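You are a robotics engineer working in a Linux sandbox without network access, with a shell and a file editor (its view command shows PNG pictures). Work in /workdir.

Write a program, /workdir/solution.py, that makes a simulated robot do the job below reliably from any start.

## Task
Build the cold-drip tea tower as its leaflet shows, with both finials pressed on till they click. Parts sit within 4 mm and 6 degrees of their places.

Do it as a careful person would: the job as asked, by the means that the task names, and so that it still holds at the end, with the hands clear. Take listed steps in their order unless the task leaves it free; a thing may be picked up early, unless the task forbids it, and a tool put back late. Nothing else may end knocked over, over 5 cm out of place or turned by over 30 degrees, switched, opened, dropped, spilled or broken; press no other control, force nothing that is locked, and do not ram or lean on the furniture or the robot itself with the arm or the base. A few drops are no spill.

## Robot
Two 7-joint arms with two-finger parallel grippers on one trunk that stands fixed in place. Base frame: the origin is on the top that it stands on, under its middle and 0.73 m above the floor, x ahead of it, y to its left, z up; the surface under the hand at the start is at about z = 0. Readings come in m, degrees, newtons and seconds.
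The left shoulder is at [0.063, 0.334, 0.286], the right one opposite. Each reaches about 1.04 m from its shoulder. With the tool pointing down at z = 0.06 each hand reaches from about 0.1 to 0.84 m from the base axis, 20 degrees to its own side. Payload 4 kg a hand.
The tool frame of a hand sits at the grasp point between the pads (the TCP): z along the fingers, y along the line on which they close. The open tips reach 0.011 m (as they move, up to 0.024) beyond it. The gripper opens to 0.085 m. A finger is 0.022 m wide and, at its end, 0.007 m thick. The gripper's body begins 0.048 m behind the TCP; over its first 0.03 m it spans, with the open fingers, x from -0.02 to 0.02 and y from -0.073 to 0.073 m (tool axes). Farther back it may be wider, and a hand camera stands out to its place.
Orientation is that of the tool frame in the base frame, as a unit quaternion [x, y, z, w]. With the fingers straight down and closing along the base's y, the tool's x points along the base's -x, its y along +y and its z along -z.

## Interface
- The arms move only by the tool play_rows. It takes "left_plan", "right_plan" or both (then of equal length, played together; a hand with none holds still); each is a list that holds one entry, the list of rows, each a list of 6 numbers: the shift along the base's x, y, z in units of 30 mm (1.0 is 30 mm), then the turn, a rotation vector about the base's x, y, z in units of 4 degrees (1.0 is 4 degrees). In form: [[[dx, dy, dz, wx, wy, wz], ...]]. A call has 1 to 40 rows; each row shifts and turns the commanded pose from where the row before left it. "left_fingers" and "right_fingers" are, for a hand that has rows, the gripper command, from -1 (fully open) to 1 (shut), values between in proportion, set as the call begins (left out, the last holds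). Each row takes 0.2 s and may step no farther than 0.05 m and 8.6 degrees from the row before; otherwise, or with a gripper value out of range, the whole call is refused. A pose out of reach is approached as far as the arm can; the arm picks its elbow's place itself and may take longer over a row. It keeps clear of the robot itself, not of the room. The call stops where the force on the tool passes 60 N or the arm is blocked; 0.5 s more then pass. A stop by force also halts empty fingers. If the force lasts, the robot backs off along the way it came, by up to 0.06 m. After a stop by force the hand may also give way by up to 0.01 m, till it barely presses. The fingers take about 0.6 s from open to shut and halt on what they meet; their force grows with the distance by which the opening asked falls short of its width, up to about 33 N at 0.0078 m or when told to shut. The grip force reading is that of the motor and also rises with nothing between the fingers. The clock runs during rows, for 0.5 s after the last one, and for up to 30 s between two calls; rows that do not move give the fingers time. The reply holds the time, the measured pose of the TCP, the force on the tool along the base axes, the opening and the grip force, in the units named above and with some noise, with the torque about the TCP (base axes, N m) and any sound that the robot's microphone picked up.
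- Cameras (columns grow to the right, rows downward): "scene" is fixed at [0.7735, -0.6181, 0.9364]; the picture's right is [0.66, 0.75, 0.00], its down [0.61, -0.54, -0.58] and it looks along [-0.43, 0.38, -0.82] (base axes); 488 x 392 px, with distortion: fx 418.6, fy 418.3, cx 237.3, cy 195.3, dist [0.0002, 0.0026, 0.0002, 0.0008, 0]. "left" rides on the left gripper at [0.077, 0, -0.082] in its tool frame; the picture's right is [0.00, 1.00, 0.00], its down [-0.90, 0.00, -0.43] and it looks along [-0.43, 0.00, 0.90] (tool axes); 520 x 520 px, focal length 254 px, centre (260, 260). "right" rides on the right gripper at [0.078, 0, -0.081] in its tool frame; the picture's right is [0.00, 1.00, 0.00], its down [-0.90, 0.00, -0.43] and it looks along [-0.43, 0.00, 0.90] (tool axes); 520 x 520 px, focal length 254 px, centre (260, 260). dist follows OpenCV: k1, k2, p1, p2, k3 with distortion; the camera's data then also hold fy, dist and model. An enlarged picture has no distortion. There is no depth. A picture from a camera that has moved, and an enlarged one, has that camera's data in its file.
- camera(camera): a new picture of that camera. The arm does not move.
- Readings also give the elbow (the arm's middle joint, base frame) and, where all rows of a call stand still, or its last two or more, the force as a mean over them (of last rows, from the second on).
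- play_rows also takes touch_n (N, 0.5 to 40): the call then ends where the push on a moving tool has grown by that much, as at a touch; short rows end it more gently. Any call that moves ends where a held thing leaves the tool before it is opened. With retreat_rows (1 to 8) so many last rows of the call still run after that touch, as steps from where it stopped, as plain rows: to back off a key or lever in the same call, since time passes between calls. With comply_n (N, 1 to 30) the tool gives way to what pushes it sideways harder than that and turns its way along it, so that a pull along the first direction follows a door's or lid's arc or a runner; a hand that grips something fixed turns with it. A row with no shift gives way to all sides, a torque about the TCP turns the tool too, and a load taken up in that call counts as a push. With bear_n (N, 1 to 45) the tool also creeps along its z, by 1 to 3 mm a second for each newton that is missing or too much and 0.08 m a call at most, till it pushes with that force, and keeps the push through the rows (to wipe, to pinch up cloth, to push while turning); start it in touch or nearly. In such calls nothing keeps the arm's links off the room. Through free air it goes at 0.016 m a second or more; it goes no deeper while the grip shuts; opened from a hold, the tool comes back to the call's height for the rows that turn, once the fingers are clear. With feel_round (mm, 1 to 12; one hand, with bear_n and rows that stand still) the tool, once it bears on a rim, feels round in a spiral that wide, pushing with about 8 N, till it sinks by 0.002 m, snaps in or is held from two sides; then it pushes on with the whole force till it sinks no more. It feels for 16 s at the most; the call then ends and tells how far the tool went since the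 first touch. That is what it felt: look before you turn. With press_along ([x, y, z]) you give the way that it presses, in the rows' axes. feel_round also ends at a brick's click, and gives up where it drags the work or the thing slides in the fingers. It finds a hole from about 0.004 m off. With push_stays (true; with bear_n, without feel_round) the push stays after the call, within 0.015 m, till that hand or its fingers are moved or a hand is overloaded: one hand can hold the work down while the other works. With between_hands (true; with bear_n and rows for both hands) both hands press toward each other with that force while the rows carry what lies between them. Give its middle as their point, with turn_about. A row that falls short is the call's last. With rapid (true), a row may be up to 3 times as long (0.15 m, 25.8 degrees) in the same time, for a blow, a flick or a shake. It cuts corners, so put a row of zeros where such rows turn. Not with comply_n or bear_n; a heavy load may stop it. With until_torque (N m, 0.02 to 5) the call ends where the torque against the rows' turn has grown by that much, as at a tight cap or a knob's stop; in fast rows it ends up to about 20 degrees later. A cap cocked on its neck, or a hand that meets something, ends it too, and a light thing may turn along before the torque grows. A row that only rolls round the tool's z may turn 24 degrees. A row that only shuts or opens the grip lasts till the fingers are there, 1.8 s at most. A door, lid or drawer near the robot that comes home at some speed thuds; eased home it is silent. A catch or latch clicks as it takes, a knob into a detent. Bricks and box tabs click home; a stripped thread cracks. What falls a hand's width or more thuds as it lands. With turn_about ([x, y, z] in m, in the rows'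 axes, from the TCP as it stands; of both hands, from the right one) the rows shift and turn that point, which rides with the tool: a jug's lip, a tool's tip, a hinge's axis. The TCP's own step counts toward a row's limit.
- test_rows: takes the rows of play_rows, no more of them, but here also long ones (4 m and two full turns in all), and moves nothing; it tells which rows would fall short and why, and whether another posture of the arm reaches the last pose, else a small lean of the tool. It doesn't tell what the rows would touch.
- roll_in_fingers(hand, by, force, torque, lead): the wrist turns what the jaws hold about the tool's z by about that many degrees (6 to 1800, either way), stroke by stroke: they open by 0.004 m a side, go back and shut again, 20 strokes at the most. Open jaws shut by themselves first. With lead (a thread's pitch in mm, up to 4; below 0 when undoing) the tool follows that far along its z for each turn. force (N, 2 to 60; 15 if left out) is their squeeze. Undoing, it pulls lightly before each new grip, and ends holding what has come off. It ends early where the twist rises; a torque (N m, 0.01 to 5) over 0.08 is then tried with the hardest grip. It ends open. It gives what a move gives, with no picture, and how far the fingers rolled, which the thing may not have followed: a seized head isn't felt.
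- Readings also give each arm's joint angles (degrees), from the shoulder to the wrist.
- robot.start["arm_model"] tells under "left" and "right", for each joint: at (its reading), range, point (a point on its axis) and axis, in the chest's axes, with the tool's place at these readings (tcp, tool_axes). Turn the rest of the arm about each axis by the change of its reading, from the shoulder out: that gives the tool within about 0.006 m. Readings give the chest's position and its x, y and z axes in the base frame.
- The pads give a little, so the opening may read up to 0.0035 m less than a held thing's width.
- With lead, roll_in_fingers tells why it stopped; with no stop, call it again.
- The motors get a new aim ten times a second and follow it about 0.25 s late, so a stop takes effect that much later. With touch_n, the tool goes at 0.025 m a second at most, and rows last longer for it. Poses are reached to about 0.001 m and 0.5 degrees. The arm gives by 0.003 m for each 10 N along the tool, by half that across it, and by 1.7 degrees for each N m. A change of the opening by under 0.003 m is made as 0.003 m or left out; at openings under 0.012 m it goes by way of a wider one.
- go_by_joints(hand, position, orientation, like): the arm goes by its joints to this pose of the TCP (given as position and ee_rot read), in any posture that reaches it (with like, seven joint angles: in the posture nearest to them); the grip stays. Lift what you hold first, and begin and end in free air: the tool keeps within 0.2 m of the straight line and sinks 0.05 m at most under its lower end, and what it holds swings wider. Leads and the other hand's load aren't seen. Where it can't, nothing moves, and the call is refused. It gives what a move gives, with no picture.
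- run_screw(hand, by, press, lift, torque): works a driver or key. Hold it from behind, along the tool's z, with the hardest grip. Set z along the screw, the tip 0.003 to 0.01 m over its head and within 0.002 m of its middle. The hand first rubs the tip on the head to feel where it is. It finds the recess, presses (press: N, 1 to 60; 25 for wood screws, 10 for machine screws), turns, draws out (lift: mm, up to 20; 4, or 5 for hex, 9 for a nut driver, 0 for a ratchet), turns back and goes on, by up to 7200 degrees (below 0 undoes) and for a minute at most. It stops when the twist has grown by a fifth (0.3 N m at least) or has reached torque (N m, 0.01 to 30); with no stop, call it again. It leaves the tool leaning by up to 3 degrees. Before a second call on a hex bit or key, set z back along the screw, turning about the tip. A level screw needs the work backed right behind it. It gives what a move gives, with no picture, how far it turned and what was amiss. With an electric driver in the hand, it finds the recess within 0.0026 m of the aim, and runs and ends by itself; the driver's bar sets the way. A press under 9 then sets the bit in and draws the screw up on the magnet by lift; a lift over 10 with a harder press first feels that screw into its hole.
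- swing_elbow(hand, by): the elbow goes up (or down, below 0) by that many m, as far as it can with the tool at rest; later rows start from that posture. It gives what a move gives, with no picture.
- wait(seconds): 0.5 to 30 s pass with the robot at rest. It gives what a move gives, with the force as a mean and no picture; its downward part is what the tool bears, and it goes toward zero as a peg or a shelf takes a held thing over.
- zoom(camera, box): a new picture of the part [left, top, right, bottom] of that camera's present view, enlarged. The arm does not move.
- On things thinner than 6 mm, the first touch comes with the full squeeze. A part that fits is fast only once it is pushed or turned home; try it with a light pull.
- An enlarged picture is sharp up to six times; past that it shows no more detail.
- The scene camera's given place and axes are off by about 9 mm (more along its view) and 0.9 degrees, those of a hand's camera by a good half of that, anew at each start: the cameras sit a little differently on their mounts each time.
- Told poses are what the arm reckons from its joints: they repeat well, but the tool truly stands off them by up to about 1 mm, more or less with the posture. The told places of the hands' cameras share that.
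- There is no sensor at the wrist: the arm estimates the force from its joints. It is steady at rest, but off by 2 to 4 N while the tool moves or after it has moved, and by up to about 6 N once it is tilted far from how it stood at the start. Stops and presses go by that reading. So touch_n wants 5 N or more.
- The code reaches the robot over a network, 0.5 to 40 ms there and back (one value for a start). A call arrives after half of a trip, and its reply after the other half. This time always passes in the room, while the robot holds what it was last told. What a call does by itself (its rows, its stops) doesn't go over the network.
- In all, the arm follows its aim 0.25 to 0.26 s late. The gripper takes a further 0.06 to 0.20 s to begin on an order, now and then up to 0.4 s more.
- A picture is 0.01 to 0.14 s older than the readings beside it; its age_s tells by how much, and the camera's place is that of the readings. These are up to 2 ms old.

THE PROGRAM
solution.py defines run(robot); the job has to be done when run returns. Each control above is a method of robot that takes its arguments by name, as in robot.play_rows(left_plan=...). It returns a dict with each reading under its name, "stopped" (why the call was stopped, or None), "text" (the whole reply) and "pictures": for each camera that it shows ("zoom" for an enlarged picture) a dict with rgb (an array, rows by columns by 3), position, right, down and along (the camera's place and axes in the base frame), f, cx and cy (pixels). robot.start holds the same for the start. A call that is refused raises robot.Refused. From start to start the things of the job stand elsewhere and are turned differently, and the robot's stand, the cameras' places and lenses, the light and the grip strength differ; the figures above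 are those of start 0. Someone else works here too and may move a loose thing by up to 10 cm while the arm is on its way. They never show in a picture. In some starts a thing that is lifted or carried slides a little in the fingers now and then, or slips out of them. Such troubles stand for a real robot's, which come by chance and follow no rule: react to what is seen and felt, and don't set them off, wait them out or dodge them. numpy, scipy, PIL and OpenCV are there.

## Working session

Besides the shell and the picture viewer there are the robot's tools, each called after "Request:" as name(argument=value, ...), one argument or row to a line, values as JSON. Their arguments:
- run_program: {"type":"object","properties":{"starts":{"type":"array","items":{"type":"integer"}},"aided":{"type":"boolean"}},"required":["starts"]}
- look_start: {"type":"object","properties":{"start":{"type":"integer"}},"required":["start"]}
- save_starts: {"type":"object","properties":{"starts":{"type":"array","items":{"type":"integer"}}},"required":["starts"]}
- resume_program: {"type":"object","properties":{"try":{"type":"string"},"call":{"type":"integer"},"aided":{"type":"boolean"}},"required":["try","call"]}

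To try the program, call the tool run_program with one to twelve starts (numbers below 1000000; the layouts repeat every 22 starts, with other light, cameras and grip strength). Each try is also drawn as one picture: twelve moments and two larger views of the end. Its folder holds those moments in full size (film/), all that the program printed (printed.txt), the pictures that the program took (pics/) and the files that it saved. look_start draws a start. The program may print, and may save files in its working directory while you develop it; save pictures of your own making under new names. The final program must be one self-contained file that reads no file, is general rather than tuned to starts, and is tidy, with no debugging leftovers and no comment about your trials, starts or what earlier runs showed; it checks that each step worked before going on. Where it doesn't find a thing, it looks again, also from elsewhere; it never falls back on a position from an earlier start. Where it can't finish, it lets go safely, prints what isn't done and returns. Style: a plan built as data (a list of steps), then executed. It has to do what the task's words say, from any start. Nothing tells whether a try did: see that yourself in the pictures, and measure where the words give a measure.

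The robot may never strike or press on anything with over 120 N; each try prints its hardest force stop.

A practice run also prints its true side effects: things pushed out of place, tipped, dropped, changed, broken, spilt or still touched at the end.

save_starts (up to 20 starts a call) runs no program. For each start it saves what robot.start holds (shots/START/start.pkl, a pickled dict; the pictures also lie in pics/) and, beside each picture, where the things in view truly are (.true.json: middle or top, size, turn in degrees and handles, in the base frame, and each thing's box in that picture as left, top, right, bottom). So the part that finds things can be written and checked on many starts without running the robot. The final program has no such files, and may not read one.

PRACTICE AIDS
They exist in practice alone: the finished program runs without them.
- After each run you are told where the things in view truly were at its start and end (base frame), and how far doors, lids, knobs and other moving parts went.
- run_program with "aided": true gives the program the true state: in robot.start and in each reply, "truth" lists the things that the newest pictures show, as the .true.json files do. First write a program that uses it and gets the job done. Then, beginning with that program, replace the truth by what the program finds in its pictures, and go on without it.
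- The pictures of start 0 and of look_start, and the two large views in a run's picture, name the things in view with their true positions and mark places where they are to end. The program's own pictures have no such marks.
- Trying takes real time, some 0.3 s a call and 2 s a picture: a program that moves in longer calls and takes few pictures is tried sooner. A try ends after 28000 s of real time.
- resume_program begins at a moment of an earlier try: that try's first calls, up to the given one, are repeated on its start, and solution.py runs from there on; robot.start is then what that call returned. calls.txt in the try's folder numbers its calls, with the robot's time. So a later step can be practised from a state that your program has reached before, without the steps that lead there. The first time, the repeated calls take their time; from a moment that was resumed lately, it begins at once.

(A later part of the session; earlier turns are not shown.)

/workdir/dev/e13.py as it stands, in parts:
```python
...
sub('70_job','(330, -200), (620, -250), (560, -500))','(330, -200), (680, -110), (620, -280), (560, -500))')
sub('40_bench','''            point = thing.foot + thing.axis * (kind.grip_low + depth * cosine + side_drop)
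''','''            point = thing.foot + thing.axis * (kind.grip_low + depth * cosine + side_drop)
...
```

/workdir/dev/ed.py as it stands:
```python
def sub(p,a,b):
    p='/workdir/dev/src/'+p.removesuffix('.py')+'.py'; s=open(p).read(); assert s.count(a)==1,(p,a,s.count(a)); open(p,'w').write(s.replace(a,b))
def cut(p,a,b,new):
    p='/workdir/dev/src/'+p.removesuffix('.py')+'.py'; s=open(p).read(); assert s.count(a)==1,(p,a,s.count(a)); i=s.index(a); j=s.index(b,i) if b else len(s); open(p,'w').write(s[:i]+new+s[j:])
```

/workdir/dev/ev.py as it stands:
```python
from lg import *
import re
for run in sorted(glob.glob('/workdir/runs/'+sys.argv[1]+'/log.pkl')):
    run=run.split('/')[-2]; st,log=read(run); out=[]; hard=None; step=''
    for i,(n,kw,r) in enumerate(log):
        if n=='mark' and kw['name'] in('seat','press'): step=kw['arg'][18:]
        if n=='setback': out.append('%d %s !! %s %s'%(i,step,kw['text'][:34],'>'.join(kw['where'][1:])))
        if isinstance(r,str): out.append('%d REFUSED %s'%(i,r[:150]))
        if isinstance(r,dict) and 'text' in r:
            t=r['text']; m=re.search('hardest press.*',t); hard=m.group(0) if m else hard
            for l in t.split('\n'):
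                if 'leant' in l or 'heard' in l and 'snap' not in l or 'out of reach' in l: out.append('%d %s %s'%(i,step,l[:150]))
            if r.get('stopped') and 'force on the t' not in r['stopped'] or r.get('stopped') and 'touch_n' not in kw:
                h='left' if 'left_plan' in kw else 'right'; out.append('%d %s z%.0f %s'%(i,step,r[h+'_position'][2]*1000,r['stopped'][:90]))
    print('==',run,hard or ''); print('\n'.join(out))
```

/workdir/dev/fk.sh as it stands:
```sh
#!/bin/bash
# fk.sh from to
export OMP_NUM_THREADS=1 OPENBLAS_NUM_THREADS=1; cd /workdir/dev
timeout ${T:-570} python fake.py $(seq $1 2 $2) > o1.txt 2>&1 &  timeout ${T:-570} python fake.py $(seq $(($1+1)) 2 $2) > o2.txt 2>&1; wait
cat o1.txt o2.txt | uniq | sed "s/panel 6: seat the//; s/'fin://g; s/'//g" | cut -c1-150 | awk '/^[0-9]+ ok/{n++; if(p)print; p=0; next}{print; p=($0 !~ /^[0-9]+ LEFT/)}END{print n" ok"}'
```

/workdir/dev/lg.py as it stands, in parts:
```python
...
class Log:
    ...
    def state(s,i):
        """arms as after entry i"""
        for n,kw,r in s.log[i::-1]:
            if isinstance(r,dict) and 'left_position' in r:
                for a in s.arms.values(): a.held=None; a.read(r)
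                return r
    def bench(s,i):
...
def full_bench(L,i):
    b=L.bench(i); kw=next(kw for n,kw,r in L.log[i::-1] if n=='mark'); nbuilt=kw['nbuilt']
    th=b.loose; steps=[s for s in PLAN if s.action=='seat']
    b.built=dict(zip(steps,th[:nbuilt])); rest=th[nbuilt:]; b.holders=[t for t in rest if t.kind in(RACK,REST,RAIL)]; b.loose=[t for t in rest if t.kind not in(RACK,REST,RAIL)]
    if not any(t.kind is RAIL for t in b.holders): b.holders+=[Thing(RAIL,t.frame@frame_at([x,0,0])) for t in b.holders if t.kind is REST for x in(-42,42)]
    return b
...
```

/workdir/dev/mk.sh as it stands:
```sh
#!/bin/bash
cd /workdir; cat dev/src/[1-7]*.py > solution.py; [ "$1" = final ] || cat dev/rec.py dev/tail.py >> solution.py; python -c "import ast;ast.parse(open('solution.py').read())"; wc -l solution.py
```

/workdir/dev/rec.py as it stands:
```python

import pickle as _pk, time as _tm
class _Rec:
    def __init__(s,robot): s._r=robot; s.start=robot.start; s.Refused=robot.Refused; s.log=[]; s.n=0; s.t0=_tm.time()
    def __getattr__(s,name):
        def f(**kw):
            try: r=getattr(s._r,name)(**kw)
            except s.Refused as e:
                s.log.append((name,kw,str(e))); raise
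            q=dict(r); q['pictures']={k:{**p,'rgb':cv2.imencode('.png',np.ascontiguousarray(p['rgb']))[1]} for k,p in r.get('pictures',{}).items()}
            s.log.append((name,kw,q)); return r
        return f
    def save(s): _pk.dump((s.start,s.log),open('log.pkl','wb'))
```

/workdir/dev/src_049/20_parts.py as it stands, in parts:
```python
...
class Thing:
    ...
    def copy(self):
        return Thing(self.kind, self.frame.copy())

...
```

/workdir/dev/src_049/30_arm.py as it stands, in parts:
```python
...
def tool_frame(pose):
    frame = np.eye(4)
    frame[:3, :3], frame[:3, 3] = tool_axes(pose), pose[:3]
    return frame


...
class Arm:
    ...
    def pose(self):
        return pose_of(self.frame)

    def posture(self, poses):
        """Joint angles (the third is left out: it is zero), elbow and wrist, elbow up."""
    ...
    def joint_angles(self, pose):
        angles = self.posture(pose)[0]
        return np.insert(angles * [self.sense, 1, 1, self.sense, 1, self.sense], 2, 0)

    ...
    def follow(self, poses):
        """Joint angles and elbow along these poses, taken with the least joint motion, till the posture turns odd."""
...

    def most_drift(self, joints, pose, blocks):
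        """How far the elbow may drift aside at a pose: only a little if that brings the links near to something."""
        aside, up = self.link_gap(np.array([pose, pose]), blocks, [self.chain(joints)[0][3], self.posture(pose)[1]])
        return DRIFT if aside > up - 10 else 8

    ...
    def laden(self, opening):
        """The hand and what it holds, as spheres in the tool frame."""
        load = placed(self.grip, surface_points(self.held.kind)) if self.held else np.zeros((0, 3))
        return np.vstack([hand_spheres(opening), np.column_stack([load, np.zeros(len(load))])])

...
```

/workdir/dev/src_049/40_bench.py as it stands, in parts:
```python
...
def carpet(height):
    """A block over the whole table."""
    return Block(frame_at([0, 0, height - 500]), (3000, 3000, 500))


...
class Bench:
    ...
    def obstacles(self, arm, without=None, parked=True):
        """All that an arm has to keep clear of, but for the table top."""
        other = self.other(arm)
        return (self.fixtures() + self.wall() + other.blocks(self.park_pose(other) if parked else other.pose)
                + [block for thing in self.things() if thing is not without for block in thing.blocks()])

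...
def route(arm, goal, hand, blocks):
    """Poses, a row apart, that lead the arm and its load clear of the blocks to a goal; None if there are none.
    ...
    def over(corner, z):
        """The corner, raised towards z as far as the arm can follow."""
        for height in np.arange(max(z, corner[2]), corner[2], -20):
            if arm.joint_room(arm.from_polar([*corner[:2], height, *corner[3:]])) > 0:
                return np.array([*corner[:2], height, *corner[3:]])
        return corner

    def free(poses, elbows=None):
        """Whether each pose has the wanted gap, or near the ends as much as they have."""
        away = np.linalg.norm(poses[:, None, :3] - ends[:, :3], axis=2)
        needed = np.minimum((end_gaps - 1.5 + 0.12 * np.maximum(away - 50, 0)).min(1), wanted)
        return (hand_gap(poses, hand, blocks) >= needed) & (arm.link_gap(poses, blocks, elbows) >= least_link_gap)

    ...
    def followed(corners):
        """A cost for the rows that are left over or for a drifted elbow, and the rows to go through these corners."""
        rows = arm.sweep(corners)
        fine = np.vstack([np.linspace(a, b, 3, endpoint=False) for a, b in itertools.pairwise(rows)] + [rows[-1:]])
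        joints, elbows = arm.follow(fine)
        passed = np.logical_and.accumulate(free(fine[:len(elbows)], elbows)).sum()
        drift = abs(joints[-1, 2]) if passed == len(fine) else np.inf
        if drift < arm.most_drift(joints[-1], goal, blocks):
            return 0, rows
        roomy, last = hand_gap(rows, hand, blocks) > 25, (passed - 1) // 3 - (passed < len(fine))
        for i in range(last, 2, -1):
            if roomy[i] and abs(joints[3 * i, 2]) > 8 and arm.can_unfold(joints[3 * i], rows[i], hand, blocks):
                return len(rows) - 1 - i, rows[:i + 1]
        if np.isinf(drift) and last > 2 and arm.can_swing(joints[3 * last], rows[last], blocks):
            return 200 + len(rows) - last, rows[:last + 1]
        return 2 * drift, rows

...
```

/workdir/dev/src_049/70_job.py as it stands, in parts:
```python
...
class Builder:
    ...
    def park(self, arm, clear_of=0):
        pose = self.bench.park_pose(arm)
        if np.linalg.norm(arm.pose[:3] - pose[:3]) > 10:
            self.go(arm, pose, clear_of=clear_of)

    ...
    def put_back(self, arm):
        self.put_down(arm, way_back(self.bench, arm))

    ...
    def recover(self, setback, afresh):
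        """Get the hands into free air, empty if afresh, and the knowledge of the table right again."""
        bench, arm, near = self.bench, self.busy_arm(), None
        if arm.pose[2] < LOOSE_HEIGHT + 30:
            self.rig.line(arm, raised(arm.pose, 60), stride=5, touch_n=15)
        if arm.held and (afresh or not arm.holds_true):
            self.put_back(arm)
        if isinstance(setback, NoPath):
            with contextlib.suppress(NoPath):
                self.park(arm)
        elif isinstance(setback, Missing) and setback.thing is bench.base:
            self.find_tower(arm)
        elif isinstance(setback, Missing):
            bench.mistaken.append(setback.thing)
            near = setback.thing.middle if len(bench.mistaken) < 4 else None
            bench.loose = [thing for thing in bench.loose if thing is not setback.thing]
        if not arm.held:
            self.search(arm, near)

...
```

```bash
cd /workdir/dev; python ev.py '048_start40[1-9]' 2>&1 | cut -c1-200; python ev.py '048_start41*' 2>&1 | cut -c1-200
cat > e14.py <<'E'
from ed import *
sub('70_job','''        if arm.held and (afresh or not arm.holds_true):
            self.put_back(arm)
        if isinstance(setback, NoPath):
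            with contextlib.suppress(NoPath):
                self.park(arm)
        elif isinstance(setback, Missing) and setback.thing is bench.base:
''','''        if isinstance(setback, NoPath) and (afresh or arm.holds_true or not arm.held):
            with contextlib.suppress(NoPath):
                self.park(arm)
        if arm.held and (afresh or not arm.holds_true):
            self.put_back(arm)
        if isinstance(setback, Missing) and setback.thing is bench.base:
''')
sub('40_bench','''        passed = np.logical_and.accumulate(free(fine[:len(elbows)], elbows)).sum()
''','''        taken = fine[:len(joints)]
        passed = np.logical_and.accumulate(free(taken, elbows) & arm.wrist_bent(taken, joints)).sum()
''')
sub('30_arm','''    def most_drift(self, joints, pose, blocks):
''','''    def wrist_bent(self, poses, joints):
        """Whether, along these poses and joint angles, the elbow's drift leaves the wrist too bent to flip over."""
        return joints[:, 5] > np.minimum(self.posture(poses)[0][:, 4] - 6, min(joints[0, 5] - 3, 19))

    def most_drift(self, joints, pose, blocks):
''')
E
python e14.py; cat ov.py | head -20; cat > t94.py <<'E'
from lg import *
L=Log('048_start400')
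b=full_bench(L,759); a=L.arms['right']; L.state(760); goal=a.pose.copy(); L.state(759); a.held=None
blocks=b.obstacles(a,parked=False)+[carpet(0)]
for _ in range(4):
    t0=time.time(); p=route(a,goal,a.laden(40),blocks)
    if p is None: print(None); break
    fine=np.vstack([np.linspace(u,v,3,endpoint=False) for u,v in itertools.pairwise(p)]+[p[-1:]]); J,_=a.follow(fine)
    print(len(p),p[-1].round(),J[-1].round(),J[:,5].min().round(),'%.1fs'%(time.time()-t0))
    if np.allclose(p[-1,:3],goal[:3]): break
    a.frame=tool_frame(p[-1]); a.joints=a.joint_angles(p[-1])
E
python t94.py
```

```text
== 048_start401 
766 finial (first) left hand out of reach, approached as far as the arm can: row 1
894 finial (second) !! no clear path for the right hand fetch>shift>pick>take_hold>overlook>go>refuse
907 finial (second) !! no clear path for the right hand fetch>shift>pick>take_hold>overlook>go>refuse
== 048_start402 
46  right hand out of reach, approached as far as the arm can: row 1
1004 finial (second) right hand out of reach, approached as far as the arm can: row 1
== 048_start403 
32  right hand out of reach, approached as far as the arm can: row 1
33  right hand out of reach, approached as far as the arm can: row 1
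71  right hand out of reach, approached as far as the arm can: row 1
73  right hand out of reach, approached as far as the arm can: row 1
774 finial (first) !! the finial is not where it was fetch>shift>pick>take_hold>sight
== 048_start404 
987 finial (second) right hand out of reach, approached as far as the arm can: row 1
== 048_start405 

== 048_start406 
247 walnut column (first) !! the walnut column has slipped down fetch>pick>rise>slide>arrive>check_hold
713 shelf !! the shelf has slipped down in the  <genexpr>>offer>line_up>overlook>go>arrive>check_hold
716 shelf z306 stopped in row 1 (right hand): the held thing left the tool; the commanded pose is now the
718 shelf !! the shelf is not where it was put_back>put_down>go>arrive>check_hold
797 shelf !! the shelf had to be dragged into t fetch>shift
878 shelf !! the shelf had to be dragged into t fetch>shift
== 048_start407 
490 leaf basket z121 stopped in row 6 (right hand): the held thing left the tool; the commanded pose is now the
492 leaf basket !! the leaf basket is not where it wa fetch>pick>rise>slide>arrive>check_hold
819 finial (first) right hand out of reach, approached as far as the arm can: row 1
986 finial (second) !! the finial has slipped down in the fetch>shift>pick>rise>slide>arrive>check_hold
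988 finial (second) z77 stopped in row 1 (left hand): the held thing left the tool; the commanded pose is now the 
991 finial (second) !! the finial is not where it was put_back>put_down>go>arrive>check_hold
== 048_start408 
531 brass column (first) right hand out of reach, approached as far as the arm can: row 1
1027 finial (second) z64 stopped in row 5 (right hand): the held thing left the tool; the commanded pose is now the
1029 finial (second) !! the finial is not where it was fetch>shift>pick>rise>slide>arrive>check_hold
== 048_start409 

== 048_start410 

== 048_start411 

import sys,glob,pickle,json,time; sys.path.insert(0,'/workdir/dev')
from layouts import *
def corners(b):
    if b.round: P=np.vstack([circle(b.half[0],z,count=32) for z in (-b.half[2],b.half[2])])
    else: P=np.array(list(itertools.product(*[(-h,h) for h in b.half])))
    return placed(b.frame,P)
def draw_blocks(v,im,blocks,col=(0,255,0),k=1):
    for b in blocks:
        P=corners(b); P=P[within(v.frame,P)[:,2]>3]
        if len(P)<3: continue
        uv=np.clip((v.project(P)+0.5)*k-0.5,-3000,3000)
        cv2.polylines(im,[cv2.convexHull((uv*16).astype(np.int32))],True,col,1,cv2.LINE_AA,4)
def old_view(name,st,mount):
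    d=pickle.load(open(name+'.pkl','rb')); h='left' if 'left_position' in d['tool'] else 'right'
    a=Arm(h,st); a.read(d['tool']); a.mount=mount; d['rgb']=cv2.imread(name+'.png')[:,:,::-1]; v=View(d,a); v.truth=d['truth']; return v
def sheet(ims,c,fn='/workdir/dev/a.png'):
    ims=list(ims)
    while len(ims)%c: ims.append(ims[0]*0)
    cv2.imwrite(fn,np.vstack([np.hstack(ims[i:i+c]) for i in range(0,len(ims),c)]))
ALL=dict(NAMES); ALL.update({'column rack':RACK,'shelf rest':REST})
27 [229. 129. 226. -72.  41.] [ 32.  20. -22. 117. -55.  32. -79.] 32.0 0.3s
4 [167. 156. 159. -76.  44.] [  53.   26.   -8.  128. -106.   27.  -35.] 27.0 0.1s
```

```bash
cd /workdir/dev; T=560 ./fk.sh 0 41
```

```text
 finial (first): no clear path for the right hand
 finial (second): no clear path for the right hand
27 ok [r38>-47, r0>0, l44>-41] u22 s0 392s 45s
 finial (second): no clear path for the right hand
39 ok [l21>-62, r0>0, r44>-41] u20 s1 358s 40s
42 ok
```

View /workdir/runs/048_start406/film.png

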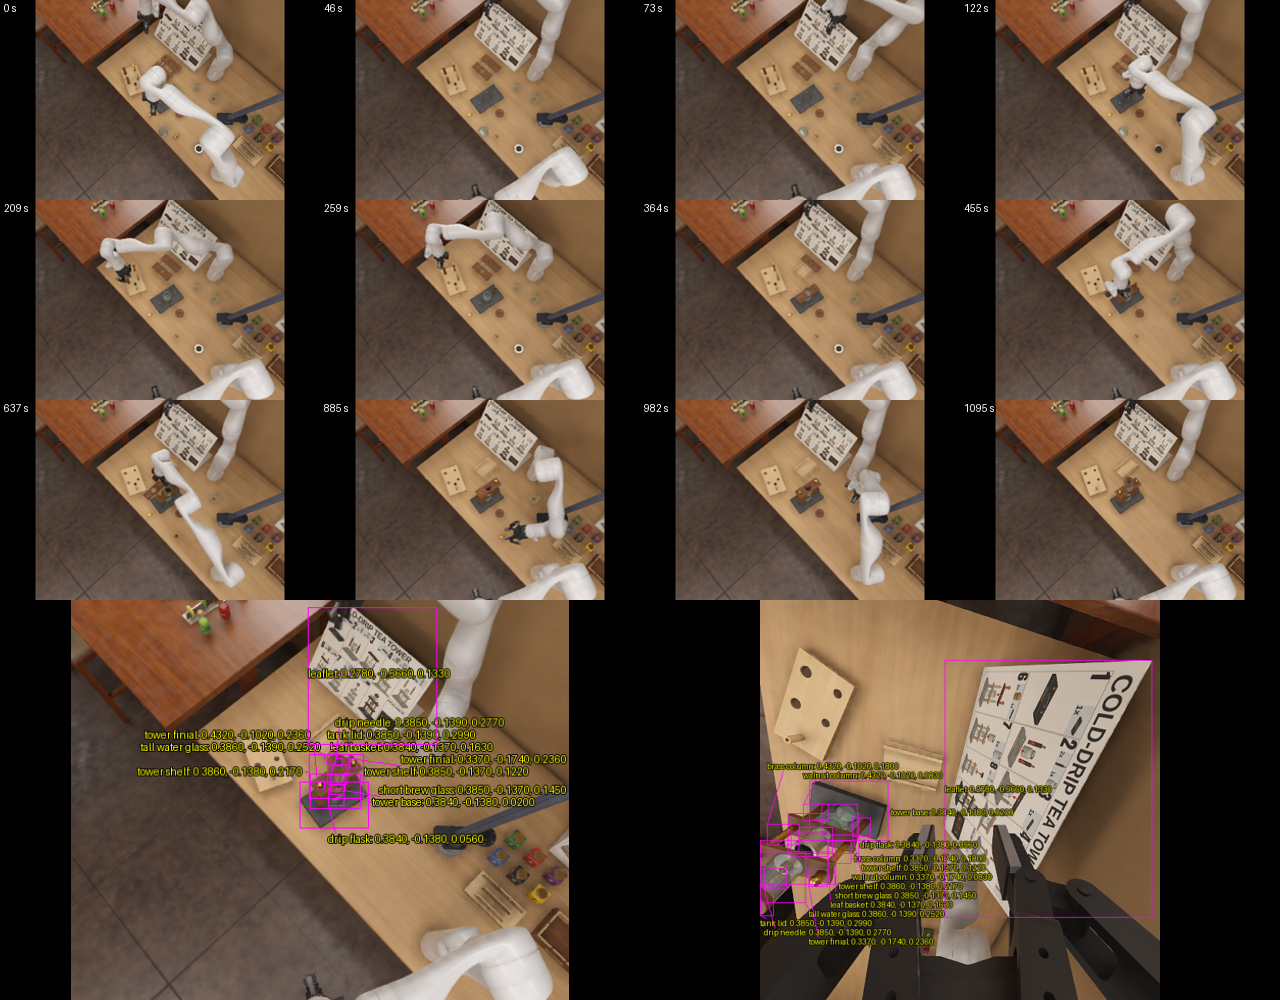

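```bash
cd /workdir/runs; ls 048_start407 048_start407/film | head -40; ls 048_start407/pics | tail -5; cat /workdir/dev/src/20_parts.py
```

```text
048_start407:
calls.txt
film
film.png
log.pkl
pics
printed.txt
solution.py

048_start407/film:
00_0s.png
01_31s.png
02_69s.png
03_107s.png
04_161s.png
05_209s.png
06_276s.png
07_346s.png
08_445s.png
09_562s.png
10_742s.png
11_914s.png
549_zoom.png
550_zoom.json
550_zoom.png
556_zoom.json
556_zoom.png

# ---------------------------------------------------------------- the parts and the plan

@dataclass(frozen=True)
class Kind:
    """The shape of a part about its foot, and how it is gripped and seated."""
    name: str
    tint: str                 # the look of its material
    profile: tuple = ()       # outline of a round part from the foot up: (radius, z)
    slab: tuple = ()          # half length, half width and height of a flat part
    rings: tuple = ()         # the circles that show on it: (radius, z) or (radius, z, x)
    pegs: tuple = ()          # upright pegs: (radius, z of the top, x)
    width: float = 0          # between the fingers
    grip_low: float = 0       # the lowest z that the fingers may reach
    grip_lying: float = 0     # the z at which it is gripped when it lies on its side
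    plunge: float = 0         # how far it sinks after it has met its seat
    plain: float = 0.42       # the least quality of a close fit that counts as seeing it
    stances: tuple = ((0, 0),)    # how it may rest, the usual way first: (lean, z of the foot)

    @property
    def height(self):
        return max([tier[1] for tier in self.profile + self.pegs + self.rings] + list(self.slab[2:]))

    @property
    def radius(self):
        return np.hypot(*self.slab[:2]) if self.slab else max(r for r, _ in self.profile)

    @property
    def girth(self):
        """Its radius where it is narrowest, seen from above."""
        return min(self.slab[:2] or [self.radius])

    def pinched_at(self, by_ends):
        """The z that comes midway between the pads when it is gripped lying: by its ends, or across."""
        return self.height / 2 if by_ends else self.grip_lying


PEG_X = 60
BASE = Kind("base", "slate", slab=(99.9, 59.9, 21), pegs=((4.2, 39, -PEG_X), (4.2, 39, PEG_X)),
            rings=((32.3, 22, 0), (3.5, 40, -PEG_X), (3.5, 40, PEG_X)))
FLASK = Kind("flask", "glass", ((29, 0), (29, 50), (20.5, 67), (23.1, 80)),
             rings=((29, 0), (27, 3), (23.1, 80), (21, 80)),
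             width=58, grip_low=32, grip_lying=35, plunge=6, stances=((0, 0), (90, 29)))
WALNUT = Kind("walnut column", "walnut", ((10, 0), (10, 95), (4.5, 95), (4.5, 120), (3.4, 121)),
              rings=((10, 0), (10, 95), (3.4, 121)),
              width=20, grip_low=66, grip_lying=78, plunge=18, plain=0.5, stances=((0, 6), (0, 0), (90, 10)))
SHELF = Kind("shelf", "walnut", slab=(78, 28, 10), rings=((20.4, 10), (6.5, 10, -PEG_X), (6.5, 10, PEG_X)),
             width=56, grip_low=-4, plunge=26, stances=((0, 16), (0, 0)))
BREW = Kind("brew glass", "glass", ((18, 0), (18, 14), (25, 14), (25, 64)),
            rings=((18, 14), (25, 14), (25, 64), (22, 64), (22, 18), (6, 18), (2, 18)),
            width=50, grip_low=32, grip_lying=45, plunge=14, stances=((0, 0), (90, 25), (59.5, 15)))
BASKET = Kind("leaf basket", "leaves", ((21, 0), (21, 38), (26, 38), (26, 47)),
              rings=((21, 0), (26, 38), (26, 47), (18.3, 47)), width=52, grip_low=37, grip_lying=42, plunge=38,
              stances=((0, 0), (82.5, 20.8)))
BRASS = Kind("brass column", "brass", ((8, 0), (8, 85), (4.5, 85), (4.5, 105), (3.4, 106)),
             rings=((8, 0), (8, 85), (3.4, 106)),
             width=16, grip_low=56, grip_lying=68, plunge=16, plain=0.5, stances=((0, 6), (0, 0), (90, 8)))
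FINIAL = Kind("finial", "brass", ((9.4, 0), (9.4, 13.6), (11, 19), (9, 24.5), (3.8, 28), (0, 28)),
              rings=((9.3, 0), (5.4, 0), (9.4, 13.6)),
              width=22, grip_low=4, grip_lying=19, plunge=11, plain=0.6, stances=((85.5, 9.5), (0, 0), (180, 28)))
WATER = Kind("water glass", "glass", ((18, 0), (18, 14), (29, 14), (29, 88)),
             rings=((18, 14), (29, 14), (29, 88), (26, 88), (9.5, 32), (7.5, 32)),
             width=58, grip_low=55, grip_lying=60, plunge=14, stances=((0, 0), (90, 29)))
LID = Kind("lid", "walnut", ((25, 0), (25, 6), (29, 6), (29, 18)), rings=((29, 6), (29, 18), (5.5, 18)),
           width=58, grip_low=7, plunge=6)
NEEDLE = Kind("drip needle", "grey", ((2.5, 0), (2.5, 86), (9, 86), (9, 102)), rings=((9, 86), (9, 102)),
              width=18, grip_low=87, grip_lying=94, plunge=82, stances=((0, 20), (86, 2.5)))
COLUMNS = {WALNUT, BRASS}
RODS = COLUMNS | {NEEDLE}         # they stand in the rack, and may come to lie on it in any way
RACK = Kind("column rack", "beech", slab=(102.5, 60, 20))
REST = Kind("shelf rest", "beech", slab=(55, 32, 6))       # as much of it as is under one shelf
RAIL = Kind("rest rail", "beech", slab=(4, 32, 16))
REST_PARTS = ((REST, 0), (RAIL, -42), (RAIL, 42))
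LEAFLET = Kind("leaflet", "paper", slab=(153, 210, 1), stances=((-60, 133),))


@dataclass(frozen=True)
class Step:
    """Seat a part on another one, at x along the base and with its foot at z, or press it home there."""
    panel: int                # the leaflet's panel
    action: str
    kind: Kind
    on: Kind
    x: float
    z: float

    def __str__(self):
        side = "" if self.x == 0 else " (first)" if self.x < 0 else " (second)"
        return f"panel {self.panel}: {self.action} the {self.kind.name}{side}"


PLAN = [
    Step(2, "seat", FLASK, BASE, 0, 16),
    Step(2, "seat", WALNUT, BASE, -PEG_X, 22),
    Step(2, "seat", WALNUT, BASE, PEG_X, 22),
    Step(3, "seat", SHELF, WALNUT, 0, 117),
    Step(4, "seat", BREW, SHELF, 0, 113),
    Step(4, "seat", BASKET, BREW, 0, 139),
    Step(5, "seat", BRASS, WALNUT, -PEG_X, 127),
    Step(5, "seat", BRASS, WALNUT, PEG_X, 127),
    Step(6, "seat", SHELF, BRASS, 0, 212),
    Step(6, "seat", FINIAL, BRASS, -PEG_X, 224),
    Step(6, "press", FINIAL, BRASS, -PEG_X, 222),
    Step(6, "seat", FINIAL, BRASS, PEG_X, 224),
    Step(6, "press", FINIAL, BRASS, PEG_X, 222),
    Step(7, "seat", WATER, SHELF, 0, 208),
    Step(8, "seat", LID, WATER, 0, 290),
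    Step(8, "seat", NEEDLE, LID, 0, 226),
]


@dataclass(eq=False)
class Thing:
    kind: Kind
    frame: np.ndarray
    views: tuple = ()         # of a tumbled part, whose height no single view can tell

    @property
    def foot(self):
        return self.frame[:3, 3]

    @property
    def axis(self):
        return self.frame[:3, 2]

    @property
    def middle(self):
        return self.foot + self.axis * self.kind.height / 2

    @property
    def top(self):
        return self.foot + self.axis * self.kind.height

    @property
    def upright(self):
        return self.axis[2] > 0.9

    @property
    def lying(self):
        return abs(self.axis[2]) < 0.9

    @property
    def lean(self):
        return angle_between(self.axis, UP)

    @property
    def tumbled(self):
        """Whether a loose part rests in none of its kind's stances."""
        return all(abs(lean - self.lean) + abs(z - self.foot[2]) > 0.1 for lean, z in self.kind.stances)

    @property
    def grips_true(self):
        """Whether the pads will hold it straight enough to seat it; a shelf or a finial has to rest level for that."""
        return self.kind not in (SHELF, FINIAL) or self.upright and not self.tumbled

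    @property
    def heading(self):
        return heading_of(self.frame[:3, 1]) - 90

    @property
    def points(self):
        return placed(self.frame, surface_points(self.kind))

    def apart(self, other):
        """How far its foot or its top is from those of another thing."""
        return max(np.linalg.norm(self.foot - other.foot), np.linalg.norm(self.top - other.top))

    def gap_to(self, other):
        return min(block.distance(other.points).min() for block in self.blocks())

    def copy(self):
        return Thing(self.kind, self.frame.copy())

    def blocks(self, fit=max):
        """Blocks that hold the thing, or with fit=min, blocks that lie inside it."""
        kind, blocks = self.kind, []
        if kind.slab:
            length, width, height = kind.slab
            blocks.append(Block(self.frame @ frame_at([0, 0, height / 2]), (length, width, height / 2)))
        tiers = [(fit(r0, r1), z0, z1, 0) for low, high in itertools.pairwise(kind.profile) if high[1] > low[1]
                 for (r0, z0), (r1, z1) in itertools.pairwise(
                     np.linspace(low, high, 5 if fit is min and low[0] != high[0] else 2))]
        for radius, low, high, x in tiers + [(r, 0, top, x) for r, top, x in kind.pegs]:
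            middle = self.frame @ frame_at([x, 0, (low + high) / 2])
            blocks.append(Block(middle, (radius, radius, (high - low) / 2), True))
        return blocks


def stood(kind, stance, point, heading):
    """The frame of a part that rests so, with its middle over a point."""
    lean, z = stance
    out = level(heading) * np.sin(np.radians(lean)) * kind.height / 2
    return frame_at([*(point - out)[:2], z], heading, lean)


def surface_points(kind):
    """Points spread over the outside of a part, in its own frame."""
    if kind.slab:
        length, width, height = kind.slab
        return np.array(list(itertools.product(np.linspace(-length, length, 9), (-width, 0, width), (0, height))))
    return np.vstack([circle(r0 + (r1 - r0) * t, z0 + (z1 - z0) * t, count=8)
                      for (r0, z0), (r1, z1) in itertools.pairwise(kind.profile)
                      for t in np.linspace(0, 1, 2 + int((z1 - z0) // 25))])


def solid_blocks(things):
    """Blocks for as much of these things as one cannot see through."""
    return [block for thing in things if thing.kind.tint != "glass" for block in thing.blocks()]
```

```bash
cd /workdir/dev; cp -r src src_050; ./mk.sh
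```

```text
2375 solution.py
```

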